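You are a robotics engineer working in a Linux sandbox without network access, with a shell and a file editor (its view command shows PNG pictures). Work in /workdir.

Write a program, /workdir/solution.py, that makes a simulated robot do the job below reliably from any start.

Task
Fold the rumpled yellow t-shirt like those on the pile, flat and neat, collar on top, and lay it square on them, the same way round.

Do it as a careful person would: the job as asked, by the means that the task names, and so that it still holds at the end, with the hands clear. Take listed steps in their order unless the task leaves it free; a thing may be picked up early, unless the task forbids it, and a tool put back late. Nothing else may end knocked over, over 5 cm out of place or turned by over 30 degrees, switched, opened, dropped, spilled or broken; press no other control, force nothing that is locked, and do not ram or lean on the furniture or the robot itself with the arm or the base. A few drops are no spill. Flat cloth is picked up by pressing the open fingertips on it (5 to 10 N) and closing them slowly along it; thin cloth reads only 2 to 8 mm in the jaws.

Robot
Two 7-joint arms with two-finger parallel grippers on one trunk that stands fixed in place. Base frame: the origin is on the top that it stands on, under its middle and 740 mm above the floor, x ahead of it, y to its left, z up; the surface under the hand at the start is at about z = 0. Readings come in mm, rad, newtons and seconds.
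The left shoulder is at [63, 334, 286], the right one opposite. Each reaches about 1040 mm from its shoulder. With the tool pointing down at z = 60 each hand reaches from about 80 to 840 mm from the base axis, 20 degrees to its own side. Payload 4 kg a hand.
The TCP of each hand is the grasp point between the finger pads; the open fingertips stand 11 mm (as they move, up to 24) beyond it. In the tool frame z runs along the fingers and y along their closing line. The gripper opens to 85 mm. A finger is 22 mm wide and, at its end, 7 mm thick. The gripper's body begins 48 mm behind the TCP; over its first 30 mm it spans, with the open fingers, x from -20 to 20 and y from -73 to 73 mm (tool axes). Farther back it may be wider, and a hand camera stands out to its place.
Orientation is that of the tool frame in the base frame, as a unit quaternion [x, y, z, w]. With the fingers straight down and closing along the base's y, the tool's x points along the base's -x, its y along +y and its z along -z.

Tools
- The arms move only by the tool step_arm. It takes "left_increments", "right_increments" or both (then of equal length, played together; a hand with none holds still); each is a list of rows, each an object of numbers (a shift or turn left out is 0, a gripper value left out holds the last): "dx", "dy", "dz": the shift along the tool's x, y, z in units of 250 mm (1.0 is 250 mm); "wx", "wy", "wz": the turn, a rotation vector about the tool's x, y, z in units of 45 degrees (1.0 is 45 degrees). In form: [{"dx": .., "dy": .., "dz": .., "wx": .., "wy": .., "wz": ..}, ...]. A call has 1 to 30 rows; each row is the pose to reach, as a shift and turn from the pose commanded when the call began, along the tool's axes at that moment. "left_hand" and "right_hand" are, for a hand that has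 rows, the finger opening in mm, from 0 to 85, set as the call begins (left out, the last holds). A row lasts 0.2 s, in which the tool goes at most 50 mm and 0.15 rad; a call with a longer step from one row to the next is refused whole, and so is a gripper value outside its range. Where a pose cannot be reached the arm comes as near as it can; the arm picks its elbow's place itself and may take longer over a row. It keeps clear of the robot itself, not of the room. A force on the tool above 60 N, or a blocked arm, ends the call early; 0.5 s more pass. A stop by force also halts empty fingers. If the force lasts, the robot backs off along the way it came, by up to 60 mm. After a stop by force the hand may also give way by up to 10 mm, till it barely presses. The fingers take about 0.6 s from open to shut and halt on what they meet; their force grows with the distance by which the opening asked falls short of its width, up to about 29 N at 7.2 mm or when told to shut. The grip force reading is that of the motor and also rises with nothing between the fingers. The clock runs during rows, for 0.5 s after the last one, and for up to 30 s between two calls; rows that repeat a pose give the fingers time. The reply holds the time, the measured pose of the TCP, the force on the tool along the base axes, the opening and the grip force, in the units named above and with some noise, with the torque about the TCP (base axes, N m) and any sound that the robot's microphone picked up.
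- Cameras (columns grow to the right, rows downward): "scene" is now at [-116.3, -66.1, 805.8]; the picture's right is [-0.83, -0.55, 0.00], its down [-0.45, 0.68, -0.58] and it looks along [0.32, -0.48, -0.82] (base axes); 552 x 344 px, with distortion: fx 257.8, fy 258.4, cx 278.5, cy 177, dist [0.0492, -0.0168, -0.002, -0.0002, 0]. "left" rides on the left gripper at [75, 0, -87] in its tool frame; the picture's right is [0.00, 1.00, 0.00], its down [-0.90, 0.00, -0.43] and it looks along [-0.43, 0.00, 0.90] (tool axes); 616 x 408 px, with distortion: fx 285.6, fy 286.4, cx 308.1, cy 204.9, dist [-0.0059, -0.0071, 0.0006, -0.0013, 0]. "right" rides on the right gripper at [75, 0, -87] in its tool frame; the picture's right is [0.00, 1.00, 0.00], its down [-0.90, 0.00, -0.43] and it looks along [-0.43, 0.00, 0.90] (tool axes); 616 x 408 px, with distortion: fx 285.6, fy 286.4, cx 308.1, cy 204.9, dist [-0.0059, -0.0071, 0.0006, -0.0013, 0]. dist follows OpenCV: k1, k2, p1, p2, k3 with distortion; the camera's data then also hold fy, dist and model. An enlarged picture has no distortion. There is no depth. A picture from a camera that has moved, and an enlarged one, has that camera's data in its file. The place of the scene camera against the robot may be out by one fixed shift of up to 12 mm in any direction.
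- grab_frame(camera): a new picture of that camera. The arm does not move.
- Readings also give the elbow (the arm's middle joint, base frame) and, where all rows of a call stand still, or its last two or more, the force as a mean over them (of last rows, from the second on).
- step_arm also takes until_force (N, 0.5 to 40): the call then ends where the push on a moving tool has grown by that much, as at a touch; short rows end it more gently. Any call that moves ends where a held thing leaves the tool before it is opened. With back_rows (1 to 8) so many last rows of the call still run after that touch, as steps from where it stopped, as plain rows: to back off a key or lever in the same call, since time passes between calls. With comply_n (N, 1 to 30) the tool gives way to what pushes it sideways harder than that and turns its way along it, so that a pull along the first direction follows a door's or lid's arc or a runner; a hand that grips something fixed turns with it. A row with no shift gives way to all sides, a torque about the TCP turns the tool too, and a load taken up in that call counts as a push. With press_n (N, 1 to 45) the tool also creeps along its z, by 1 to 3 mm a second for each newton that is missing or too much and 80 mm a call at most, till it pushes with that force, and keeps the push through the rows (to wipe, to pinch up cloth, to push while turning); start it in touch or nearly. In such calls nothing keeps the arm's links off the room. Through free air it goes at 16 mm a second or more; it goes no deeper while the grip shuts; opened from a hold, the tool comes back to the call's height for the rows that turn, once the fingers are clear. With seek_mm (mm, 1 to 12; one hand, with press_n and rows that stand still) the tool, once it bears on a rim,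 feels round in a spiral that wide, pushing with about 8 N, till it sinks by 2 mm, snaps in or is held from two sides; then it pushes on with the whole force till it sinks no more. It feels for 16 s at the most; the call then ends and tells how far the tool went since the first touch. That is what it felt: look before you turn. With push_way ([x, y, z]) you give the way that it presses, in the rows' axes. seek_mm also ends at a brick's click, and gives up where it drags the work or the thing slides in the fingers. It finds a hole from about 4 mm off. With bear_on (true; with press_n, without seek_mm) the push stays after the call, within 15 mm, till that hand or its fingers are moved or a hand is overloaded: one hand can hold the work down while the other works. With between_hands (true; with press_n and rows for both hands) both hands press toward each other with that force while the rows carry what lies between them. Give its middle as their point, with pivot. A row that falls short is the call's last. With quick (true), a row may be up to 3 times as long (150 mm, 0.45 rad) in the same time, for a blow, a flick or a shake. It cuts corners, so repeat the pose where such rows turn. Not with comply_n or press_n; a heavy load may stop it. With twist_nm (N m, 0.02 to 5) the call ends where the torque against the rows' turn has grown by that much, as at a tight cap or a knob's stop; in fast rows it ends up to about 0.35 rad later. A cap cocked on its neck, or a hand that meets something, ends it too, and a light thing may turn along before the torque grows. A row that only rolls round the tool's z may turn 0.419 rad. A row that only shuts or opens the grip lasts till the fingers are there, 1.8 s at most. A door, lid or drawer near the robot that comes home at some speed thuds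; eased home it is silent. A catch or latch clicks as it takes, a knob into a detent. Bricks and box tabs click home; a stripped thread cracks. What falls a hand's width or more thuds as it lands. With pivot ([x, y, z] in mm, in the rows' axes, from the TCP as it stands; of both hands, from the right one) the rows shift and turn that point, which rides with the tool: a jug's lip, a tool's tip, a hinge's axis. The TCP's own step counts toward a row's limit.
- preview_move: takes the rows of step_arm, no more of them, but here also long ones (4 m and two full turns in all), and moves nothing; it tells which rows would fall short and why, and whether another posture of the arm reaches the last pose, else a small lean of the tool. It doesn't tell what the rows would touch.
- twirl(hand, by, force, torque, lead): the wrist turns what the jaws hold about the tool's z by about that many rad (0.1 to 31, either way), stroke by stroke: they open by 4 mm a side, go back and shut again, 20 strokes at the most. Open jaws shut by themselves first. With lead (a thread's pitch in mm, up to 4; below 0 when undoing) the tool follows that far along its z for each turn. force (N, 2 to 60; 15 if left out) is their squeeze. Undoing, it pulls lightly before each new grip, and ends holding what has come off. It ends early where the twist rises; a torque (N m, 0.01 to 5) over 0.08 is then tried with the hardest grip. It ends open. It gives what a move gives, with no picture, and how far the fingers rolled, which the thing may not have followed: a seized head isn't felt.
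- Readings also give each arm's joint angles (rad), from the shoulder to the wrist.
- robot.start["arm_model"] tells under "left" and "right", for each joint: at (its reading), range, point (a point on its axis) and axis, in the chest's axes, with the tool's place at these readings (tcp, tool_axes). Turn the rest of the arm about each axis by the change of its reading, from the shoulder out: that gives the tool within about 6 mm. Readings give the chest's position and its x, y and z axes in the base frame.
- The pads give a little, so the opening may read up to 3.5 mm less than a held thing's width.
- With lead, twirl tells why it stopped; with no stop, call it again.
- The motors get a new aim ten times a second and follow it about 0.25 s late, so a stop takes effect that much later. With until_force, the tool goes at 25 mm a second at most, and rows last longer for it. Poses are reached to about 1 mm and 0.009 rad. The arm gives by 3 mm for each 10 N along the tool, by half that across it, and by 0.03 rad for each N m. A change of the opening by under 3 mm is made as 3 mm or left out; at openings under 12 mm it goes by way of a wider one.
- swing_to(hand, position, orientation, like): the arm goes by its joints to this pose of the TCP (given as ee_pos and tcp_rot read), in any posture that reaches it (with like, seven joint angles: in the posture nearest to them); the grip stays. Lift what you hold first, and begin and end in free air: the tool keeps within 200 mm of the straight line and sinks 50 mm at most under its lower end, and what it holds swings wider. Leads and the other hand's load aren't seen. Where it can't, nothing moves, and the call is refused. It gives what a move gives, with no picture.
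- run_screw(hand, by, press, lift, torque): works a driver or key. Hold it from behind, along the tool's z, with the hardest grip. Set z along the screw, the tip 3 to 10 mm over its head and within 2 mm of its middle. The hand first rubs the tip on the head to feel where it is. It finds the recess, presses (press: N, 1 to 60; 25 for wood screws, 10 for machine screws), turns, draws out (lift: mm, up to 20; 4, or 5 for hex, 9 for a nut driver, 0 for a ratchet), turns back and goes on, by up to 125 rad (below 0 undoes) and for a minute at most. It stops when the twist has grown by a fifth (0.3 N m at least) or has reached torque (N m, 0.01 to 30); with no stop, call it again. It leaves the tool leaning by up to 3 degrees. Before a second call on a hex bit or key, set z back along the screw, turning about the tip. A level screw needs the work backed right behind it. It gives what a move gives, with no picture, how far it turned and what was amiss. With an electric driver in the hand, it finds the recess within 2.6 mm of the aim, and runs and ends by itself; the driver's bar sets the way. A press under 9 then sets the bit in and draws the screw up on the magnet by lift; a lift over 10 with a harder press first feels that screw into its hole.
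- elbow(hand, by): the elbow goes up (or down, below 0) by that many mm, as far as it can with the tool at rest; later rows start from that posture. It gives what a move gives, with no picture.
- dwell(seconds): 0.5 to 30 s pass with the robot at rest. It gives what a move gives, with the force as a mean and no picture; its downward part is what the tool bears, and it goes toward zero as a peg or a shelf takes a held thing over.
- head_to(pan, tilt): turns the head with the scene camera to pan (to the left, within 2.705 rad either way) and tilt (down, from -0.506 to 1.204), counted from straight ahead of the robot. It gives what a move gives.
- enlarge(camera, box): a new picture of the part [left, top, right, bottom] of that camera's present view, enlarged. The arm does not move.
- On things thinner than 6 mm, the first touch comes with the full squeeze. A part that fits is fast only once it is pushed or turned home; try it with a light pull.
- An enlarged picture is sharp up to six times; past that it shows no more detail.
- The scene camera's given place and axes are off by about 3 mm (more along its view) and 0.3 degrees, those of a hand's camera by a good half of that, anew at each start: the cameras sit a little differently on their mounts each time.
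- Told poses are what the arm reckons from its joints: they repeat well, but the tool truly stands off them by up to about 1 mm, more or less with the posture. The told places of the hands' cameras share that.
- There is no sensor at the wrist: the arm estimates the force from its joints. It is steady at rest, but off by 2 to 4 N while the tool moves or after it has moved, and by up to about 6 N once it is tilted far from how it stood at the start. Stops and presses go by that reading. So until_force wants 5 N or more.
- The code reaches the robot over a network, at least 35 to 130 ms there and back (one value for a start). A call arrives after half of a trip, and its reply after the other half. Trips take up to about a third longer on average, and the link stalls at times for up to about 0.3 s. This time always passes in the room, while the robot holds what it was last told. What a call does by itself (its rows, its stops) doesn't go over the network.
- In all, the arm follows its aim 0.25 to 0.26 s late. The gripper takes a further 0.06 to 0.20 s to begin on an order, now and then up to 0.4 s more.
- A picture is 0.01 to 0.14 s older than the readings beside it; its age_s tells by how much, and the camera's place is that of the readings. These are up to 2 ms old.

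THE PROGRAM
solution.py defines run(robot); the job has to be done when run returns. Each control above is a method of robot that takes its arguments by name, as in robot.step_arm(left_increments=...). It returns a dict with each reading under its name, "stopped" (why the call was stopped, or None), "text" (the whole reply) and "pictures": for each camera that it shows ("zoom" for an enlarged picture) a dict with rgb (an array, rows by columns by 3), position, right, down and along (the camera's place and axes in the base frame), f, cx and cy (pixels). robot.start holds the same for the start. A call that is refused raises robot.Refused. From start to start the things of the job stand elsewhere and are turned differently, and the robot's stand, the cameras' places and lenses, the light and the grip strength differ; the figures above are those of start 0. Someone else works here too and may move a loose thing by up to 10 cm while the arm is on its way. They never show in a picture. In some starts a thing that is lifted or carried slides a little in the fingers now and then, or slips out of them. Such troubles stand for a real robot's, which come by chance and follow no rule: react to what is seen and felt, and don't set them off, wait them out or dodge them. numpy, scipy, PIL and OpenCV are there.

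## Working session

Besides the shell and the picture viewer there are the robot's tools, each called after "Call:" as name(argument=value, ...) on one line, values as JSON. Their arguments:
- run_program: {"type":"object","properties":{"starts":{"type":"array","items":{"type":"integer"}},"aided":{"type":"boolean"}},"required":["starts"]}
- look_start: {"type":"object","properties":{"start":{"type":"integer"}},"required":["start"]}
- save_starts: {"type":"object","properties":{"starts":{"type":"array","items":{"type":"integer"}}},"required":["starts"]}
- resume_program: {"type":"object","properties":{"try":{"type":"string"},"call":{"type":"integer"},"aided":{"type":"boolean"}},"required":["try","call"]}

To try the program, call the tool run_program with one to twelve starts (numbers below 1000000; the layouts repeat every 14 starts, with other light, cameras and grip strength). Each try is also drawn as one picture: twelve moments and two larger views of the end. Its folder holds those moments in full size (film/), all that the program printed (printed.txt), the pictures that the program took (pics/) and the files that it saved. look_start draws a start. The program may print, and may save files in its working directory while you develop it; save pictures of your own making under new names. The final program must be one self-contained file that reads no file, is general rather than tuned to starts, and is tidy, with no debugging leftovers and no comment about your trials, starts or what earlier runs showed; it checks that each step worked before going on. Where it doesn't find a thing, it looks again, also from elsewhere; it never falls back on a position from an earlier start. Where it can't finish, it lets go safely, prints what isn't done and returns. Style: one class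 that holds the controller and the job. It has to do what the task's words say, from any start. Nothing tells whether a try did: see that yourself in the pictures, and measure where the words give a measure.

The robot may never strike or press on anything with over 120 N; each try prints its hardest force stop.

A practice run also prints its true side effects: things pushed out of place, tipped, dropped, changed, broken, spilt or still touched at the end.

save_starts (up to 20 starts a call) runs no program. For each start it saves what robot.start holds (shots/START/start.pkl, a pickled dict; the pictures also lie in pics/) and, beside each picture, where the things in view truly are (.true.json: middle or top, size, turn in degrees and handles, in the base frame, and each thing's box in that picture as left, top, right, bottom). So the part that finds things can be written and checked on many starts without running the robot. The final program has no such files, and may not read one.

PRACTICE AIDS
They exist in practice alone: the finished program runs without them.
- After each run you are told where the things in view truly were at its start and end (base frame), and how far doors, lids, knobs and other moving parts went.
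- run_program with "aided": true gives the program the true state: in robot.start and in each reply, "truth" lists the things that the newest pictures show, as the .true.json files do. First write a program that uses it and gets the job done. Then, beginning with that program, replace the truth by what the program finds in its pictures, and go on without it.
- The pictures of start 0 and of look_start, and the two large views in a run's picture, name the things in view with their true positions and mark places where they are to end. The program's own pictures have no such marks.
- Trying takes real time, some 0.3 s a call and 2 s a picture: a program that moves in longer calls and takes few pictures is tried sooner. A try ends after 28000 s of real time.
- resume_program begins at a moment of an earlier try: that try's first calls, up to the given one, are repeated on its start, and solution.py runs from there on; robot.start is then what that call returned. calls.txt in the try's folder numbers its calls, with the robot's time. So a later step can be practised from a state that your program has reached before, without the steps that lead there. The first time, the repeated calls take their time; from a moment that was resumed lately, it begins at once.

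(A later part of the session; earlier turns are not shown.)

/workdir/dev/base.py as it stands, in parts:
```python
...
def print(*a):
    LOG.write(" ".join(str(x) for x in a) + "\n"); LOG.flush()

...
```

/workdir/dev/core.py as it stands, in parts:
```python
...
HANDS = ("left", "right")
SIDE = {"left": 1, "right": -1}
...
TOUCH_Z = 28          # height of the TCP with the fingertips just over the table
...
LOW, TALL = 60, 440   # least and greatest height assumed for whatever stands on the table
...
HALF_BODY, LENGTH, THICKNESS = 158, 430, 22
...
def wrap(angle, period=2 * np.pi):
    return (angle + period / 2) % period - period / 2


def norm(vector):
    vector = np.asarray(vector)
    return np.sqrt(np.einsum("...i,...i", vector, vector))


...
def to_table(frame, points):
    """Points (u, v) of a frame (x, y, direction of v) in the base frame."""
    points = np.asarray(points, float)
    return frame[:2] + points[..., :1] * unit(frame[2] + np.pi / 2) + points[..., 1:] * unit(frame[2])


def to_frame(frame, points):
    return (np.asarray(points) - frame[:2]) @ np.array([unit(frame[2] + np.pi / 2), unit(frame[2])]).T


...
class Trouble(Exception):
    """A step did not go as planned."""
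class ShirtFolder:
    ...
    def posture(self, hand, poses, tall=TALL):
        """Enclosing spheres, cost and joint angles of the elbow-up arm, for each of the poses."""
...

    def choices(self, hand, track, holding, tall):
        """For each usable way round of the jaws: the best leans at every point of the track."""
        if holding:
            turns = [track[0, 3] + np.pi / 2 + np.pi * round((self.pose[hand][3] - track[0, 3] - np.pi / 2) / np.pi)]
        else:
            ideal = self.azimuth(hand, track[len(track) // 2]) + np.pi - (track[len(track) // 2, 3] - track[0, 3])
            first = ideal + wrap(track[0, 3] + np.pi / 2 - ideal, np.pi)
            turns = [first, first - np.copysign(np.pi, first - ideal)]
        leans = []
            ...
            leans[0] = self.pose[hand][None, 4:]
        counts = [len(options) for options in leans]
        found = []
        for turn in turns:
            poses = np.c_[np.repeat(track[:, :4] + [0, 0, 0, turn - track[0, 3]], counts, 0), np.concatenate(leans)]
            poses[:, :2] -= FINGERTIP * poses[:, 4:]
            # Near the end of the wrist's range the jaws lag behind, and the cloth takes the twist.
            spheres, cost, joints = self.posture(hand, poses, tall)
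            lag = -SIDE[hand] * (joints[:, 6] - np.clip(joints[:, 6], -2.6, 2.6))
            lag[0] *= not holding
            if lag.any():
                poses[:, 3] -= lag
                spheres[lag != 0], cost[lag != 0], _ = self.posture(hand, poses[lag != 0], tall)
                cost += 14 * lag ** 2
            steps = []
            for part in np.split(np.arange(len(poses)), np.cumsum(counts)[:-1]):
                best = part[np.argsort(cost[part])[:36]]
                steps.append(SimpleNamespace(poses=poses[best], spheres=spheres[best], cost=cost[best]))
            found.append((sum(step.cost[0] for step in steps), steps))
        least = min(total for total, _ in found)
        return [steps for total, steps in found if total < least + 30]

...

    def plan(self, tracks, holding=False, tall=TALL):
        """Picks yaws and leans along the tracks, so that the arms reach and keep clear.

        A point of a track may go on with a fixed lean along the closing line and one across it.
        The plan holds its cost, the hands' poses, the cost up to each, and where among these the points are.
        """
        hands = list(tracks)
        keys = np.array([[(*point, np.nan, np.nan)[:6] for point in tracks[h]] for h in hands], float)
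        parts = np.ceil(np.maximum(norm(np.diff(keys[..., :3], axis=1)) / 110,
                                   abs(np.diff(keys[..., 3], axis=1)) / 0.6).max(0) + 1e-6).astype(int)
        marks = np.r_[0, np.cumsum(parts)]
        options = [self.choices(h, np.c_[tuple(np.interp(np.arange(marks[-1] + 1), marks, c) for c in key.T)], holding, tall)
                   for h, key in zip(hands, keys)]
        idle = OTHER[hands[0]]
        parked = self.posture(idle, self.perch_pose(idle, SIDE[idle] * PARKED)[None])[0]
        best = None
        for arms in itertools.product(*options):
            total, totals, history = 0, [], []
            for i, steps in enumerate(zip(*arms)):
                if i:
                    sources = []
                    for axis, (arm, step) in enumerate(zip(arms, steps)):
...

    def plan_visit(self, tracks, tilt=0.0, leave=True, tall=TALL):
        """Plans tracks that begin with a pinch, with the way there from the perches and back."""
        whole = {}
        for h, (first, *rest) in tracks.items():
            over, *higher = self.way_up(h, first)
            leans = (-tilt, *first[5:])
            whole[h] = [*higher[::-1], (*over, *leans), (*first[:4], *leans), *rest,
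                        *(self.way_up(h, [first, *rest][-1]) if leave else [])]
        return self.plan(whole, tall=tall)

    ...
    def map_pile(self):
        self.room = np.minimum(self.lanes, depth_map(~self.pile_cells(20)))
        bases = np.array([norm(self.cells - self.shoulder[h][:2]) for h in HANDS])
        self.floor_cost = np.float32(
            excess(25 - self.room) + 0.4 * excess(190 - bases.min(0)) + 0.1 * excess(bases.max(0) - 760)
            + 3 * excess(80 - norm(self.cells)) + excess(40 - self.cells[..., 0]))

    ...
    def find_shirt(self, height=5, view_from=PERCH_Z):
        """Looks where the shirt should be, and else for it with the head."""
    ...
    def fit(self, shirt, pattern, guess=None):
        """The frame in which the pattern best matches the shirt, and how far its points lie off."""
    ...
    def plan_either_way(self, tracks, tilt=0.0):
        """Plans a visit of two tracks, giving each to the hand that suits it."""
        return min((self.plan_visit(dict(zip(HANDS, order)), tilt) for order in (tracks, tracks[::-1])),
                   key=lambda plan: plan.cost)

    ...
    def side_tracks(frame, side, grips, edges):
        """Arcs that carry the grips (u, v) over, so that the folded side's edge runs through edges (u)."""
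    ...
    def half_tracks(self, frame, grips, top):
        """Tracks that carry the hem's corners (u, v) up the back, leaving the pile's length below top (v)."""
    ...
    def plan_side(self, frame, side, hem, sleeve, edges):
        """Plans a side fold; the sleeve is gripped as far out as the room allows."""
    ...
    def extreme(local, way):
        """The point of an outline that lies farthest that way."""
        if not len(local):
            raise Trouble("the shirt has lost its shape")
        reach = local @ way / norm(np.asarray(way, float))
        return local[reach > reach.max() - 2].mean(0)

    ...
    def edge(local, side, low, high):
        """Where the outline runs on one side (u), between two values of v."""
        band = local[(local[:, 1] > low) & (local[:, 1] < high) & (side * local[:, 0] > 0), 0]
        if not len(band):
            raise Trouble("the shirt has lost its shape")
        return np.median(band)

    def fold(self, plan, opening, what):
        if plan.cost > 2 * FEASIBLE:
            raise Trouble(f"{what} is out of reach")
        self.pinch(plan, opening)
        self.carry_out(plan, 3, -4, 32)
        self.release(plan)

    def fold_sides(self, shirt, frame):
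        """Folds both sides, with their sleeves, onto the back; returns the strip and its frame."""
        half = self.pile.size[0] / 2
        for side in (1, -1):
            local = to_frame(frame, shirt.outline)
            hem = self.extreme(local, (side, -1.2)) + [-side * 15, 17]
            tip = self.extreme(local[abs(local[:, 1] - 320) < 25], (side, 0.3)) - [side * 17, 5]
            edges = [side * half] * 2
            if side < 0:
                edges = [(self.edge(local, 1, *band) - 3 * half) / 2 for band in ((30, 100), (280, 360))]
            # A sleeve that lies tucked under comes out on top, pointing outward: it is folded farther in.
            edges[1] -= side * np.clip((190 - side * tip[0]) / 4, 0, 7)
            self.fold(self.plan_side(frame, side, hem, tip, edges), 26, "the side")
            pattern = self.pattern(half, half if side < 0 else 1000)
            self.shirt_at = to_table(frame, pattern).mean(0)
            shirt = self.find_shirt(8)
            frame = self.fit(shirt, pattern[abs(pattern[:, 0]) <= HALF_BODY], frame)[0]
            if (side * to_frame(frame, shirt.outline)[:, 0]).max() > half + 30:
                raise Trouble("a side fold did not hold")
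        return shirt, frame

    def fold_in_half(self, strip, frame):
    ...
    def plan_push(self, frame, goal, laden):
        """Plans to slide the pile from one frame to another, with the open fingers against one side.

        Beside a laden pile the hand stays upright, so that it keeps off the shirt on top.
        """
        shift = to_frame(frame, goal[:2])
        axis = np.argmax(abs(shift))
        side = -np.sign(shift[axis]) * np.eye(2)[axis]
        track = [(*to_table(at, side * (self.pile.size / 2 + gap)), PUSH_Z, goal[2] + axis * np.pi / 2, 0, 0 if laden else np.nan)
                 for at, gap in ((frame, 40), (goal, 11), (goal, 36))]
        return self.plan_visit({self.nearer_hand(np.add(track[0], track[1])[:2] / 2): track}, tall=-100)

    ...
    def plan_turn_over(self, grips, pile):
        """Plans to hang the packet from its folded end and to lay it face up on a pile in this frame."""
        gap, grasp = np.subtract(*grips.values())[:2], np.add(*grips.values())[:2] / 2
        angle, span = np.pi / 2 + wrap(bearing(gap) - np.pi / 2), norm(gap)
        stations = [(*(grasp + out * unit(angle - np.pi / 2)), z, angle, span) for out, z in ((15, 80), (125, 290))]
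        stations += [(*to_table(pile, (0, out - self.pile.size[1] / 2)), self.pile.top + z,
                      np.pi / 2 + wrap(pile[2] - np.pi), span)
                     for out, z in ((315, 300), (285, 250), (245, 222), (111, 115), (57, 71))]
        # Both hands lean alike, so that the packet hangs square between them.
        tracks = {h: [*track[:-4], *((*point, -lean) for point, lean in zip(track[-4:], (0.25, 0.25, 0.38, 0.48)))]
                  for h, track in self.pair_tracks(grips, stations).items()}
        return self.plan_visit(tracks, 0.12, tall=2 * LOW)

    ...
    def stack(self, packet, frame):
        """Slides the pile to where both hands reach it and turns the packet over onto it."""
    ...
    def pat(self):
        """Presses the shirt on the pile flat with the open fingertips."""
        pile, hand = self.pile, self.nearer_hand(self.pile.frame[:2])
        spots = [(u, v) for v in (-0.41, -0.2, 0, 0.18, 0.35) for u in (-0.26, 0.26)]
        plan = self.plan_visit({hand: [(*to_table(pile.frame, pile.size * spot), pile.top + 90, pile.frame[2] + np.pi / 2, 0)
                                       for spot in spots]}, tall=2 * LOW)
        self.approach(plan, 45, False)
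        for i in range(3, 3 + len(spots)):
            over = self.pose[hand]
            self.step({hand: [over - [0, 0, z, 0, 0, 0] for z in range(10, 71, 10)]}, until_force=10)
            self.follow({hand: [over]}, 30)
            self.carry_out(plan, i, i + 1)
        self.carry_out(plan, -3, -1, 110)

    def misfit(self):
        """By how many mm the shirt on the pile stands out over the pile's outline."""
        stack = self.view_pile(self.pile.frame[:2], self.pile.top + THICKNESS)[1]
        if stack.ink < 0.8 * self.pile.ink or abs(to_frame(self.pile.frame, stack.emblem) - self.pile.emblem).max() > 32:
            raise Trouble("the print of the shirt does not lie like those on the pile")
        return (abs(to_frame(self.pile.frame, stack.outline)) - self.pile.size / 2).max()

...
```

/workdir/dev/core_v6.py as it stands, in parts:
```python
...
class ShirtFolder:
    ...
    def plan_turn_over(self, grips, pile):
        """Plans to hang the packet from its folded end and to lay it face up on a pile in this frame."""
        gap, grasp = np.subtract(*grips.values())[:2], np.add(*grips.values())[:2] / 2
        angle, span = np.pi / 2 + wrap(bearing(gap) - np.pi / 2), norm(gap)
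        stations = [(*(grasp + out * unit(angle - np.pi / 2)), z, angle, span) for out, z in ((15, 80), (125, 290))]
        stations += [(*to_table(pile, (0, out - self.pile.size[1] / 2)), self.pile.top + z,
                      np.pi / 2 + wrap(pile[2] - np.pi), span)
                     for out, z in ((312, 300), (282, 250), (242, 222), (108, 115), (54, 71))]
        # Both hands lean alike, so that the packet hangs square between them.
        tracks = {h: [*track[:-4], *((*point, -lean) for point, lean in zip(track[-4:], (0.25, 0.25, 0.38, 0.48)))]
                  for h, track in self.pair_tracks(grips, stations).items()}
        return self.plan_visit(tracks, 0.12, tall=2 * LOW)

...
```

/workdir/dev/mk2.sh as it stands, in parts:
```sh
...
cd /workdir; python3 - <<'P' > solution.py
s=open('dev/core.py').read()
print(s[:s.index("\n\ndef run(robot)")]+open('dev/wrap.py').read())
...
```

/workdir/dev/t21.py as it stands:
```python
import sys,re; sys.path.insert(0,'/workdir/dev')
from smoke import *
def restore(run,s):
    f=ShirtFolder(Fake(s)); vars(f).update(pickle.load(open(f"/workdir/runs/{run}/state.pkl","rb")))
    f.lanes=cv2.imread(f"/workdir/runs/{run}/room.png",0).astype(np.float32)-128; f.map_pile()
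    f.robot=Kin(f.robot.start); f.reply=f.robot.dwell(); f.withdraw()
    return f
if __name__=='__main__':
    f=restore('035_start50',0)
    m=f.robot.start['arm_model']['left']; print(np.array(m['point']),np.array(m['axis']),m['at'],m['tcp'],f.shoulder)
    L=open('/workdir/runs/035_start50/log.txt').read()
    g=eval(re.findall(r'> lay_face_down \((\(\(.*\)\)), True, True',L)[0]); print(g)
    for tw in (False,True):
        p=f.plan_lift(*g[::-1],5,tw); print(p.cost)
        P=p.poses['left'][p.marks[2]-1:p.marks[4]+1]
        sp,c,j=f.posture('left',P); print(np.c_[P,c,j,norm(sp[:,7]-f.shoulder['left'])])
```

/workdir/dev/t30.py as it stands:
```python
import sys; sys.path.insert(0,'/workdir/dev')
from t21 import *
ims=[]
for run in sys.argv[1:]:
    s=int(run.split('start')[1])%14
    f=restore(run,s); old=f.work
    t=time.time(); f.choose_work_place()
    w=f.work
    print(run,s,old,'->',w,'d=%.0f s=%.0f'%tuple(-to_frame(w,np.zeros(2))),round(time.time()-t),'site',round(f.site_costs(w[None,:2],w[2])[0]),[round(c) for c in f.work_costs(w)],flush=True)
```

View /workdir/v/s.png

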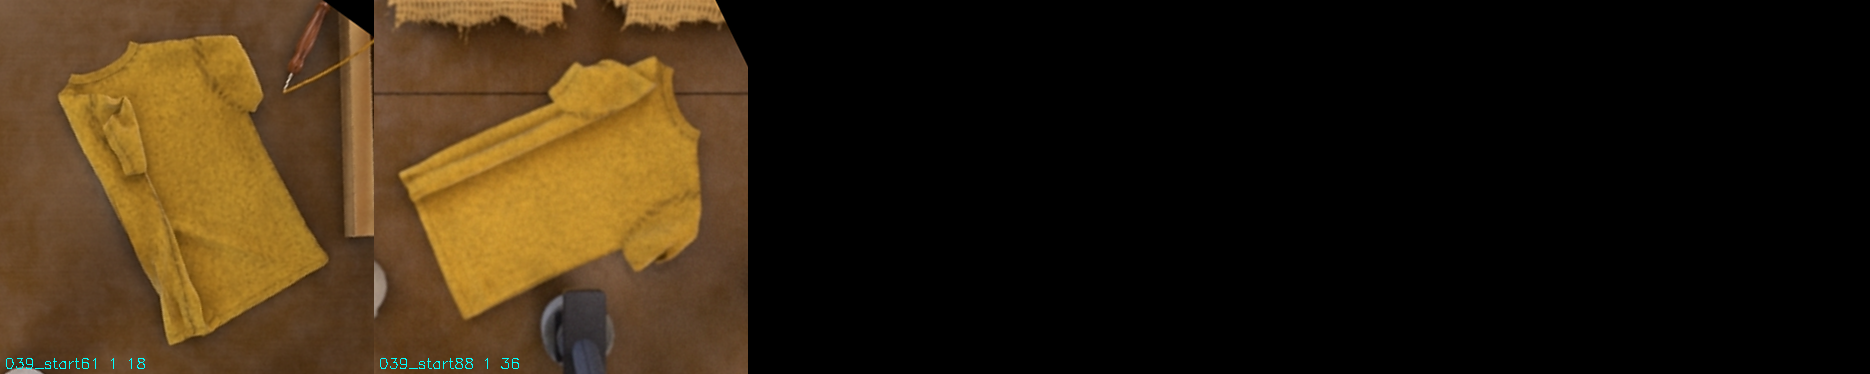

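```bash
cd /workdir; export OMP_NUM_THREADS=1; python3 - <<'P'
s=open('dev/core.py').read()
def rep(a,b):
    global s
    assert s.count(a)==1,(s.count(a),a)
    s=s.replace(a,b)
rep("""            pattern = self.pattern(half, half if side < 0 else 1000)
            self.shirt_at = to_table(frame, pattern).mean(0)
            shirt = self.find_shirt(8)
            frame = self.fit(shirt, pattern[abs(pattern[:, 0]) <= HALF_BODY], frame)[0]
            if (side * to_frame(frame, shirt.outline)[:, 0]).max() > half + 30:
                raise Trouble("a side fold did not hold")
        return shirt, frame
""","""            shirt, frame = self.check_side(frame, side)
        return shirt, frame

    def check_side(self, frame, side):
        \"\"\"Looks at a side fold and turns in a sleeve that sticks out over it; returns the shirt and its frame.\"\"\"
        half = self.pile.size[0] / 2
        pattern = self.pattern(half, half if side < 0 else 1000)
        self.shirt_at = to_table(frame, pattern).mean(0)
        for tucked in (False, True):
            shirt = self.find_shirt(8)
            frame = self.fit(shirt, pattern[abs(pattern[:, 0]) <= HALF_BODY], frame)[0]
            local = to_frame(frame, shirt.outline)
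            u, v = self.extreme(local, (side, 0))
            if tucked or v < 230 or side * (u - self.edge(local, side, 130, 220)) < 23:
                break
            track = [(*point[:3], frame[2]) for point in self.side_tracks(frame, side, [(u - side * 10, v)], [side * 55])[0]]
            self.fold(min((self.plan_visit({h: track}) for h in HANDS), key=lambda plan: plan.cost), 26, "the sleeve")
        if side * u > half + 30:
            raise Trouble("a side fold did not hold")
        return shirt, frame
""")
rep("((315, 300), (285, 250), (245, 222), (111, 115), (57, 71))","((312, 300), (282, 250), (242, 222), (108, 115), (54, 71))")
rep("""abs(to_frame(self.pile.frame, stack.emblem) - self.pile.emblem).max() > 32:""","""abs(offset).max() > 24 + self.failures:""")
rep("""        if stack.ink < 0.8""","""        offset = to_frame(self.pile.frame, stack.emblem) - self.pile.emblem - (0, 10)
        if stack.ink < 0.8""")
open('dev/core.py','w').write(s)
P
grep -A3 "the hem)" runs/039_start60/log.txt | head -3; grep -B3 -A1 "the hem)" runs/039_start60/log.txt | cut -c1-250;  awk '/the hem\)/{p=1} /> check_packet/{p=0} p' runs/039_start60/log.txt | cut -c1-330
cat > dev/t37.py <<'P'
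import sys; sys.path.insert(0,'/workdir/dev')
from t21 import *
def show(f,p,n):
    c={h:f.posture(h,p.poses[h]) for h in HANDS}
    print(n,p.cost); d=np.diff(np.r_[0,p.running]); k=d>6
    print(np.c_[np.arange(len(d)),p.poses['left'],c['left'][1],c['left'][2][:,6],p.poses['right'],c['right'][1],c['right'][2][:,6],d][k])
f=restore('039_start60',4)
for fr in ([166,216,-1.25],[156,225,-1.24],[156,235,-1.24],[146,235,-1.24],[152,216,-1.19],[142,230,-1.19]):
    fr=np.array(fr); show(f,f.plan_either_way(f.half_tracks(fr,[(74,14),(-70,14)],430),0.1),fr)
fr=np.array([160,215,-1.19])
tr=[(*p[:3],fr[2]) for p in f.side_tracks(fr,1,[(115,305)],[55])[0]]
print([f.plan_visit({h:tr}).cost for h in HANDS],np.array(tr))
P
python3 dev/t37.py
```

```text
[1280s 5079r] > fold ({cost=238.53}, 38, the hem)
[1280s 5079r] > pinch ({cost=238.53}, 38)
  #503 [1284.1] swin 0 {'hand': 'left'} |l [224, 244, 540] F=[-0.8, -1.7, 1.8] w=85.1 g=0.1 j=[0.8, -0.4, -0.0, 1.4, 0.2, 1.9, -1.0] 
   < find_shirt {area=72108.00 box=((228.20, 34.40), (173.93, 443.35), 18.43) middle=[224.45  35.25] squareness=0.94 ink=0.00}
   < fold_sides ({area=72108.00 box=((228.20, 34.40), (173.93, 443.35), 18.43) middle=[224.45  35.25] squareness=0.94 ink=0.00}, [164.03 240.57  -1.28])
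[1280s 5078r] > fold_in_half ({area=72108.00 box=((228.20, 34.40), (173.93, 443.35), 18.43) middle=[224.45  35.25] squareness=0.94 ink=0.00}, [164.03 240.57  -1.28])
[1280s 5079r] > fold ({cost=238.53}, 38, the hem)
[1280s 5079r] > pinch ({cost=238.53}, 38)
[1280s 5079r] > fold ({cost=238.53}, 38, the hem)
[1280s 5079r] > pinch ({cost=238.53}, 38)
  #503 [1284.1] swin 0 {'hand': 'left'} |l [224, 244, 540] F=[-0.8, -1.7, 1.8] w=85.1 g=0.1 j=[0.8, -0.4, -0.0, 1.4, 0.2, 1.9, -1.0] 
  #504 [1290.6] swin 0 {'hand': 'right'} |r [75, -147, 540] F=[0.3, 0.1, 2.2] w=26.5 g=0.1 j=[1.4, -0.4, 0.0, 1.4, -0.1, 1.8, 2.0] 
  #505 [1292.3] step 4 {'quick': True, 'left_hand': 38.0, 'right_hand': 38.0} |l [266, 229, 491] F=[-1.4, -0.5, 1.0] w=38.0 g=0.1 j=[0.8, -0.2, 0.3, 1.5, -0.1, 1.8, -0.7] |r [110, 192, 489] F=[0.5, 2.1, 2.6] w=38.3 g=0.1 j=[1.1, 0.1, 0.0, 1.5, -0.8, 1.1, 2.6] 
  #506 [1295.2] step 12 {} |l [236, 250, 108] F=[-0.5, 1.4, 1.0] w=38.0 g=0.1 j=[0.5, 0.4, 0.5, 2.3, -0.5, 0.9, 0.2] |r [110, 211, 108] F=[-0.1, 0.9, 1.3] w=38.3 g=0.0 j=[1.4, 1.0, 0.1, 1.1, -0.4, 1.5, 2.3] 
  #507 [1296.4] step 3 {} |l [236, 250, 28] F=[-1.3, -1.4, -1.0] w=38.0 g=0.1 j=[0.3, 0.7, 0.4, 2.4, -0.7, 0.7, 0.4] |r [109, 211, 28] F=[-1.1, 0.2, 1.9] w=38.9 g=0.0 j=[1.4, 1.1, 0.1, 1.1, -0.4, 1.3, 2.3] 
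  #508 [1297.5] step 3 {'press_n': 7} |l [235, 250, 27] F=[1.0, 1.7, 8.9] w=39.2 g=1.5 j=[0.3, 0.7, 0.4, 2.4, -0.8, 0.6, 0.4] |r [108, 211, 27] F=[1.2, 0.3, 6.4] w=38.9 g=0.5 j=[1.4, 1.1, 0.1, 1.1, -0.4, 1.3, 2.3] 
  #509 [1303.2] step 2 {'press_n': 7, 'left_hand': 0.0, 'right_hand': 0.0} |l [234, 249, 27] F=[-1.0, 0.5, 8.0] w=6.5 g=6.1 j=[0.3, 0.7, 0.4, 2.4, -0.8, 0.7, 0.5] |r [108, 211, 29] F=[0.4, -0.6, 7.8] w=6.8 g=6.3 j=[1.4, 1.1, 0.1, 1.1, -0.4, 1.3, 2.3] 
  #510 [1304.9] step 3 {} |l [234, 249, 30] F=[-2.0, 0.4, -0.6] w=4.0 g=19.7 j=[0.3, 0.7, 0.4, 2.4, -0.7, 0.7, 0.4] |r [109, 211, 32] F=[0.7, 0.3, 1.7] w=5.9 g=4.8 j=[1.4, 1.1, 0.1, 1.1, -0.4, 1.3, 2.3] 
   poses {'left': array([235.8 , 249.94,  28.  ,   3.44,  -0.37,  -0.22]), 'right': array([108.85, 211.28,  28.  ,   6.58,  -0.37,  -0.22])}
  #511 [1308.9] step 16 {} |l [336, -101, 45] F=[-2.2, -0.9, 1.5] w=4.0 g=19.8 j=[0.7, 0.7, -0.1, 2.0, -1.1, 0.2, -0.1] |r [205, -146, 46] F=[-0.2, 3.1, 3.5] w=4.9 g=19.2 j=[1.4, 0.5, 0.4, 2.5, 0.1, 0.3, 2.2] 
  #512 [1310.1] step 2 {'left_hand': 26.0, 'right_hand': 26.0} |l [337, -101, 44] F=[-0.1, -1.0, 0.2] w=25.9 g=0.0 j=[0.7, 0.7, -0.1, 2.0, -1.1, 0.2, -0.1] |r [205, -146, 46] F=[-0.6, 2.7, 2.5] w=25.6 g=0.1 j=[1.4, 0.5, 0.4, 2.5, 0.1, 0.3, 2.2] 
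  #513 [1311.2] step 3 {} |l [333, -100, 125] F=[-0.5, -1.1, 2.1] w=25.9 g=0.1 j=[1.0, 0.5, 0.1, 2.1, -0.9, 0.3, -0.3] |r [204, -146, 127] F=[0.0, 0.9, 1.6] w=25.6 g=0.0 j=[1.9, 0.2, 0.7, 2.5, 0.3, 0.6, 1.9] 
  #514 [1314.3] step 7 {'quick': True} |l [157, 174, 537] F=[-0.9, 0.7, 1.3] w=25.9 g=0.1 j=[1.0, -0.5, 0.0, 1.5, -0.0, 1.8, -1.3] |r [174, -186, 539] F=[0.0, 1.7, 2.4] w=25.6 g=0.0 j=[1.4, -0.4, 0.0, 1.4, 0.3, 1.9, 2.1] 
[166.   216.    -1.25] 40.57890903370325
[[  9.    90.07 178.13  28.     0.32   0.7    0.13   6.41  -0.35 242.67 228.83  28.     3.46  -0.1   -0.14   0.09  -0.89   6.5 ]]
[156.   225.    -1.24] 39.93841379032451
[[  9.    80.45 186.37  28.     0.33   0.69   0.13   7.79  -0.33 232.53 238.59  28.     3.47  -0.1   -0.14   0.09  -0.9    7.94]]
[156.   235.    -1.24] 71.02507121301637
[[  8.    80.45 196.37 108.     0.33   0.69   0.13   5.24  -0.04 229.89 247.69 108.     3.47   0.03  -0.09   0.03  -1.     6.32]
 [  9.    80.45 196.37  28.     0.33   0.69   0.13  38.82  -0.36 229.89 247.69  28.     3.47   0.03  -0.09   0.03  -1.01  38.85]]
[146.   235.    -1.24] 41.71047733202839
[[  9.    70.45 196.37  28.     0.33   0.69   0.13  11.01  -0.31 222.53 248.59  28.     3.47  -0.1   -0.14   0.09  -0.92  11.16]]
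[152.   216.    -1.19] 39.00710931367453
[]
[142.   230.    -1.19] 36.766213624693485
[[  9.    68.48 187.64  28.     0.38   0.69   0.17   7.97  -0.26 217.76 247.4   28.     3.52  -0.09  -0.14   0.09  -0.88   8.17]]
[5.46527353983645, 5.384483221964574] [[380.12 -25.41  28.    -1.19]
 [368.05 -30.24  55.25  -1.19]
 [325.81 -47.15  78.    -1.19]
 [283.57 -64.06  63.25  -1.19]
 [266.86 -70.75  35.    -1.19]]
```

```bash
cd /workdir; export OMP_NUM_THREADS=1; cat > dev/t38.py <<'P'
import sys; sys.path.insert(0,'/workdir/dev')
from t21 import *
def yaws(p): 
    s=slice(p.marks[3],p.marks[-4]+1)
    return ' '.join(f"{h[0]} yaw {np.ptp(P[s,3]):.2f} lean {norm(P[s,4:]).max():.2f} at {np.round(P[s][0,:2])}" for h,P in p.poses.items())
for run,berth in (('039_start57',[415,-315,1.63]),('039_start67',[389,-346,1.59]),('039_start58',[688,356,-3.07]),('039_start63',[639,414,-3.08]),('039_start60',[373,-349,1.59]),('039_start88',[373,-349,1.59])):
    f=restore(run,int(run.split('start')[1])%14); fr=f.work; print(run)
    p=f.plan_either_way(f.half_tracks(fr,[(74,14),(-70,14)],430),0.1); print(' half',round(p.cost),yaws(p))
    for s in (1,-1):
        p=f.plan_side(fr,s,(s*142,18),(s*185,318),[s*92]*2); print(' side',round(p.cost),yaws(p))
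    g={h:(*to_table(fr,(s*75,225)),TOUCH_Z,fr[2]+np.pi) for h,s in SIDE.items()}
    f.pile.frame=np.array(berth); f.map_pile()
    p=f.plan_turn_over(g,f.pile.frame); print(' turn',round(p.cost),{h:np.round(wrap(P[p.marks[[3,-7,-6,-5,-4]],3]-np.r_[fr[2],[berth[2]]*4]-np.pi/2,np.pi),2) for h,P in p.poses.items()})
P
python3 dev/t38.py; cp dev/core.py /tmp/new.py; cp dev/core_v8.py dev/core.py; echo OLD; python3 dev/t38.py; cp /tmp/new.py dev/core.py
```

```text
039_start57
 half 13 l yaw 0.00 lean 0.30 at [263. 239.] r yaw 0.00 lean 0.21 at [125. 174.]
 side 9 l yaw 0.00 lean 0.21 at [323. 258.] r yaw 0.00 lean 0.07 at [488.   9.]
 side 14 l yaw 0.00 lean 0.34 at [ 67. 135.] r yaw 0.35 lean 0.28 at [ 152. -145.]
 turn 69 {'left': array([0., 0., 0., 0., 0.]), 'right': array([0., 0., 0., 0., 0.])}
039_start67
 half 15 l yaw 0.00 lean 0.15 at [336. 217.] r yaw 0.00 lean 0.21 at [199. 162.]
 side 10 l yaw 0.00 lean 0.00 at [401. 236.] r yaw 0.00 lean 0.00 at [552. -26.]
 side 7 l yaw 0.00 lean 0.15 at [138. 128.] r yaw 0.00 lean 0.21 at [ 207. -160.]
 turn 89 {'left': array([ 0., -0., -0., -0., -0.]), 'right': array([0., 0., 0., 0., 0.])}
039_start58
 half 42 l yaw 0.00 lean 0.34 at [159.  95.] r yaw 0.00 lean 0.34 at [231. -37.]
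 side 4 l yaw 0.00 lean 0.00 at [374. 339.] r yaw 0.00 lean 0.00 at [132. 157.]
 side 8 l yaw 0.00 lean 0.00 at [552.  14.] r yaw 0.00 lean 0.00 at [268. -92.]
 turn 70 {'left': array([-0.51,  0.  ,  0.  ,  0.  ,  0.  ]), 'right': array([0., 0., 0., 0., 0.])}
039_start63
 half 41 l yaw 0.00 lean 0.17 at [231. -31.] r yaw 0.00 lean 0.34 at [150.  98.]
 side 4 l yaw 0.00 lean 0.00 at [353. 350.] r yaw 0.00 lean 0.00 at [122. 154.]
 side 10 l yaw 0.00 lean 0.00 at [550.  36.] r yaw 0.00 lean 0.21 at [276. -85.]
 turn 70 {'left': array([-0.61,  0.  ,  0.  ,  0.  ,  0.  ]), 'right': array([0., 0., 0., 0., 0.])}
039_start60
 half 41 l yaw 0.00 lean 0.71 at [ 90. 178.] r yaw 0.00 lean 0.21 at [243. 229.]
 side 92 l yaw 0.04 lean 0.21 at [307. 242.] r yaw 0.00 lean 0.64 at [404. -33.]
 side 17 l yaw 0.00 lean 0.34 at [ 39. 149.] r yaw 0.43 lean 0.21 at [  89. -140.]
 turn 77 {'left': array([ 0., -0., -0., -0., -0.]), 'right': array([0., 0., 0., 0., 0.])}
039_start88
 half 31 l yaw 0.00 lean 0.71 at [ 78. 174.] r yaw 0.00 lean 0.15 at [226. 233.]
 side 51 l yaw 0.00 lean 0.34 at [292. 249.] r yaw 0.00 lean 0.14 at [406. -22.]
 side 20 l yaw 0.00 lean 0.34 at [ 28. 143.] r yaw 0.42 lean 0.28 at [  96. -143.]
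 turn 64 {'left': array([ 0., -0., -0., -0., -0.]), 'right': array([0., 0., 0., 0., 0.])}
OLD
039_start57
 half 24 l yaw 0.00 lean 0.36 at [264. 240.] r yaw 0.00 lean 0.54 at [125. 174.]
 side 9 l yaw 0.00 lean 0.21 at [323. 258.] r yaw 0.00 lean 0.07 at [488.   9.]
 side 15 l yaw 0.00 lean 0.34 at [ 67. 135.] r yaw 0.00 lean 0.21 at [ 153. -147.]
 turn 69 {'left': array([0., 0., 0., 0., 0.]), 'right': array([0., 0., 0., 0., 0.])}
039_start67
 half 20 l yaw 0.00 lean 0.23 at [339. 218.] r yaw 0.00 lean 0.36 at [195. 160.]
 side 10 l yaw 0.00 lean 0.00 at [401. 236.] r yaw 0.00 lean 0.00 at [552. -26.]
 side 7 l yaw 0.00 lean 0.15 at [138. 128.] r yaw 0.00 lean 0.21 at [ 207. -160.]
 turn 90 {'left': array([ 0., -0., -0., -0., -0.]), 'right': array([ 0., -0., -0., -0., -0.])}
039_start58
 half 42 l yaw 0.00 lean 0.34 at [159.  95.] r yaw 0.00 lean 0.34 at [231. -37.]
 side 4 l yaw 0.00 lean 0.00 at [374. 339.] r yaw 0.00 lean 0.00 at [132. 157.]
 side 8 l yaw 0.00 lean 0.00 at [552.  14.] r yaw 0.00 lean 0.00 at [268. -92.]
 turn 75 {'left': array([0., 0., 0., 0., 0.]), 'right': array([0., 0., 0., 0., 0.])}
039_start63
 half 41 l yaw 0.00 lean 0.17 at [231. -31.] r yaw 0.00 lean 0.34 at [150.  98.]
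 side 4 l yaw 0.00 lean 0.00 at [353. 350.] r yaw 0.00 lean 0.00 at [122. 154.]
 side 10 l yaw 0.00 lean 0.00 at [550.  36.] r yaw 0.00 lean 0.21 at [276. -85.]
 turn 74 {'left': array([0., 0., 0., 0., 0.]), 'right': array([0.  , 0.02, 0.  , 0.  , 0.  ])}
039_start60
 half 41 l yaw 0.00 lean 0.71 at [ 90. 178.] r yaw 0.00 lean 0.21 at [243. 229.]
 side 92 l yaw 0.06 lean 0.21 at [307. 242.] r yaw 0.00 lean 0.64 at [404. -33.]
 side 22 l yaw 0.00 lean 0.34 at [ 39. 149.] r yaw 0.00 lean 0.21 at [  89. -140.]
 turn 88 {'left': array([ 0., -0., -0., -0., -0.]), 'right': array([ 0., -0., -0., -0., -0.])}
039_start88
 half 31 l yaw 0.00 lean 0.71 at [ 78. 174.] r yaw 0.00 lean 0.15 at [226. 233.]
 side 51 l yaw 0.00 lean 0.34 at [292. 249.] r yaw 0.00 lean 0.14 at [406. -22.]
 side 25 l yaw 0.00 lean 0.34 at [ 28. 143.] r yaw 0.00 lean 0.21 at [  97. -144.]
 turn 75 {'left': array([ 0., -0., -0., -0., -0.]), 'right': array([ 0., -0., -0., -0., -0.])}
```

```bash
cd /workdir; export OMP_NUM_THREADS=1; python3 - <<'P'
s=open('dev/core.py').read()
def rep(a,b):
    global s
    assert s.count(a)==1,(s.count(a),a)
    s=s.replace(a,b)
rep("def choices(self, hand, track, holding, tall):","def choices(self, hand, track, holding, tall, neat):")
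rep("np.clip(joints[:, 6], -2.6, 2.6))","np.clip(joints[:, 6], -2.65, 2.65))")
rep("cost += 14 * lag ** 2","cost += (200 if neat else 14) * lag ** 2")
rep("def plan(self, tracks, holding=False, tall=TALL):","def plan(self, tracks, holding=False, tall=TALL, neat=False):")
rep("""        A point of a track may go on with a fixed lean along the closing line and one across it.
""","""        A point of a track may go on with a fixed lean along the closing line and one across it.
        Things on the table are taken to be this tall. A neat plan does not twist the cloth.
""")
rep("""        options = [self.choices(h, np.c_[tuple(np.interp(np.arange(marks[-1] + 1), marks, c) for c in key.T)], holding, tall)
                   for h, key in zip(hands, keys)]
""","""        fine = [np.c_[tuple(np.interp(np.arange(marks[-1] + 1), marks, c) for c in key.T)] for key in keys]
        options = [self.choices(h, track, holding, tall, neat) for h, track in zip(hands, fine)]
""")
rep("def plan_visit(self, tracks, tilt=0.0, leave=True, tall=TALL):","def plan_visit(self, tracks, tilt=0.0, leave=True, **options):")
rep("return self.plan(whole, tall=tall)","return self.plan(whole, **options)")
rep("self.plan_visit(dict(zip(HANDS, order)), tilt) for","self.plan_visit(dict(zip(HANDS, order)), tilt, neat=True) for")
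rep("return self.plan_visit(tracks, 0.12, tall=2 * LOW)","return self.plan_visit(tracks, 0.12, tall=2 * LOW, neat=True)")
rep("track}, tall=-100)","track}, tall=-100, neat=True)")
rep("for spot in spots]}, tall=2 * LOW)","for spot in spots]}, tall=2 * LOW, neat=True)")
open('dev/core.py','w').write(s)
P
python3 dev/t38.py; python3 dev/t34.py 039_start88 16 039_start88 039_start60;  python3 dev/t37.py | grep "^\[1"; python3 dev/t30.py 039_start57 039_start58 039_start60 039_start74 039_start88
```

```text
039_start57
 half 14 l yaw 0.00 lean 0.30 at [263. 239.] r yaw 0.00 lean 0.21 at [125. 174.]
 side 9 l yaw 0.00 lean 0.21 at [323. 258.] r yaw 0.00 lean 0.07 at [488.   9.]
 side 15 l yaw 0.00 lean 0.34 at [ 67. 135.] r yaw 0.00 lean 0.21 at [ 153. -147.]
 turn 69 {'left': array([0., 0., 0., 0., 0.]), 'right': array([0., 0., 0., 0., 0.])}
039_start67
 half 16 l yaw 0.00 lean 0.15 at [336. 217.] r yaw 0.00 lean 0.21 at [199. 162.]
 side 10 l yaw 0.00 lean 0.00 at [401. 236.] r yaw 0.00 lean 0.00 at [552. -26.]
 side 7 l yaw 0.00 lean 0.15 at [138. 128.] r yaw 0.00 lean 0.21 at [ 207. -160.]
 turn 91 {'left': array([ 0., -0., -0., -0., -0.]), 'right': array([ 0., -0., -0., -0., -0.])}
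039_start58
 half 42 l yaw 0.00 lean 0.34 at [159.  95.] r yaw 0.00 lean 0.34 at [231. -37.]
 side 4 l yaw 0.00 lean 0.00 at [374. 339.] r yaw 0.00 lean 0.00 at [132. 157.]
 side 8 l yaw 0.00 lean 0.00 at [552.  14.] r yaw 0.00 lean 0.00 at [268. -92.]
 turn 76 {'left': array([0., 0., 0., 0., 0.]), 'right': array([0., 0., 0., 0., 0.])}
039_start63
 half 41 l yaw 0.00 lean 0.17 at [231. -31.] r yaw 0.00 lean 0.34 at [150.  98.]
 side 4 l yaw 0.00 lean 0.00 at [353. 350.] r yaw 0.00 lean 0.00 at [122. 154.]
 side 10 l yaw 0.00 lean 0.00 at [550.  36.] r yaw 0.00 lean 0.21 at [276. -85.]
 turn 74 {'left': array([0., 0., 0., 0., 0.]), 'right': array([0., 0., 0., 0., 0.])}
039_start60
 half 41 l yaw 0.00 lean 0.71 at [ 90. 178.] r yaw 0.00 lean 0.21 at [243. 229.]
 side 92 l yaw 0.00 lean 0.21 at [307. 242.] r yaw 0.00 lean 0.64 at [404. -33.]
 side 22 l yaw 0.00 lean 0.34 at [ 39. 149.] r yaw 0.00 lean 0.21 at [  89. -140.]
 turn 89 {'left': array([ 0., -0., -0., -0., -0.]), 'right': array([ 0., -0., -0., -0., -0.])}
039_start88
 half 31 l yaw 0.00 lean 0.71 at [ 78. 174.] r yaw 0.00 lean 0.15 at [226. 233.]
 side 51 l yaw 0.00 lean 0.34 at [292. 249.] r yaw 0.00 lean 0.14 at [406. -22.]
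 side 25 l yaw 0.00 lean 0.34 at [ 28. 143.] r yaw 0.00 lean 0.21 at [  97. -144.]
 turn 76 {'left': array([ 0., -0., -0., -0., -0.]), 'right': array([ 0., -0., -0., -0., -0.])}
[[130, 173], [100, -113]] dn | hem to work(26,20) [159 202] h1.9 dn [0s]
[[295, 257], [31, 150]] up | hem to work(25,19) [160 203] h2.0 dn [1s]
[[316, -179], [61, -87]] up | shoulders(5,27) [ 184 -181] h-1.7 up | hem to work(39,21) [160 203] h2.0 dn [3s]
[[47, 96], [39, -134]] dn | hem to work(87,119) [165 200] h2.0 dn [0s]
[[376, 130], [364, -142]] dn | shoulders(7,36) [184 174] h1.7 up | hem to work(50,21) [160 203] h2.0 dn [3s]
[[72, 50], [-20, -210]] dn | hem to work(52,17) [160 203] h2.0 dn [0s]
[[418, 104], [213, 220]] dn | hem(125,172) [ 162 -205] h-1.8 up | hem to work(30,21) [160 203] h2.0 dn [3s]
[[404, 1], [322, 252]] dn | hem(13,143) [184 176] h1.7 up | hem to work(28,21) [160 203] h2.0 dn [2s]
[[311, -169], [205, 80]] dn | shoulders(6,33) [ 230 -180] h-1.6 dn | hem to work(24,21) [160 203] h2.0 dn [2s]
[[360, 229], [70, 210]] dn | hem(118,187) [212 220] h1.8 up | hem to work(39,21) [160 203] h2.0 dn [2s]
[[364, 231], [189, 271]] dn | hem(101,69) [ 230 -182] h-1.6 up | hem to work(54,21) [160 203] h2.0 dn [3s]
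[[408, -4], [307, 274]] dn | hem(17,196) [210 218] h1.8 up | hem to work(35,21) [160 203] h2.0 dn [2s]
[[412, 180], [159, 224]] dn hem:X [0s]
[[373, -167], [109, -113]] dn | shoulders(9,26) [ 184 -181] h-1.7 up | hem to work(35,21) [160 203] h2.0 dn [4s]
[[126, 181], [86, -101]] dn | hem to work(27,19) [159 202] h1.9 dn [0s]
[[315, 251], [45, 156]] up | hem to work(27,20) [160 203] h2.0 dn [0s]
[166.   216.    -1.25] 40.57890903370325
[156.   225.    -1.24] 39.93841379032451
[156.   235.    -1.24] 71.02507121301637
[146.   235.    -1.24] 41.71047733202839
[152.   216.    -1.19] 39.00710931367453
[142.   230.    -1.19] 36.766213624693485
039_start57 1 [186.   216.    -1.13] -> [186.   216.    -1.13] d=260 s=-116 18 site 21 [13, 13, 15, 13]
039_start58 2 [184.   24.    0.5] -> [184.   24.    0.5] d=-67 s=173 14 site 11 [26, 35, 4, 9]
039_start60 4 [166.   216.    -1.25] -> [166.   216.    -1.25] d=226 s=-153 14 site 90 [148, 38, 137, 33]
039_start74 4 [152.   216.    -1.19] -> [152.   216.    -1.19] d=221 s=-144 19 site 114 [98, 41, 100, 41]
039_start88 4 [152.   216.    -1.19] -> [152.   216.    -1.19] d=221 s=-144 23 site 96 [94, 28, 80, 41]
```

```bash
cd /workdir; ls; ls dev | head -100; wc -l dev/core.py; cat dev/mk2.sh; cat dev/job37.py
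```

```text
__pycache__
dev
pics
runs
shots
solution.py
start0
v
__pycache__
base.py
core.py
core_v1.py
core_v2.py
core_v3.py
core_v4.py
core_v5.py
core_v6.py
core_v7.py
core_v8.py
dry.py
endv.py
job25.py
job29.py
job30.py
job31.py
job32.py
job33.py
job35.py
job36.py
job37.py
last.sh
layv.py
mk.sh
mk2.sh
moves.sh
near.py
off.py
prof.py
shots.py
smoke.py
stackv.py
t1.py
t10.py
t11.py
t12.py
t13.py
t14.py
t15.py
t16.py
t17.py
t18.py
t19.py
t2.py
t20.py
t21.py
t22.py
t23.py
t24.py
t25.py
t26.py
t27.py
t28.py
t29.py
t3.py
t30.py
t31.py
t32.py
t33.py
t34.py
t35.py
t36.py
t37.py
t38.py
t4.py
t5.py
t6.py
t7.py
t8.py
t9.py
viz.py
wrap.py
1389 dev/core.py
#!/bin/bash
# usage: mk2.sh <<< 'def job(f): ...'
cd /workdir; python3 - <<'P' > solution.py
s=open('dev/core.py').read()
print(s[:s.index("\n\ndef run(robot)")]+open('dev/wrap.py').read())
P
cat >> solution.py; python3 -m py_compile solution.py
def job(f):
    global ATTEMPTS, LIFTS
    ATTEMPTS, LIFTS = 2, 16
    f.do_job()
```

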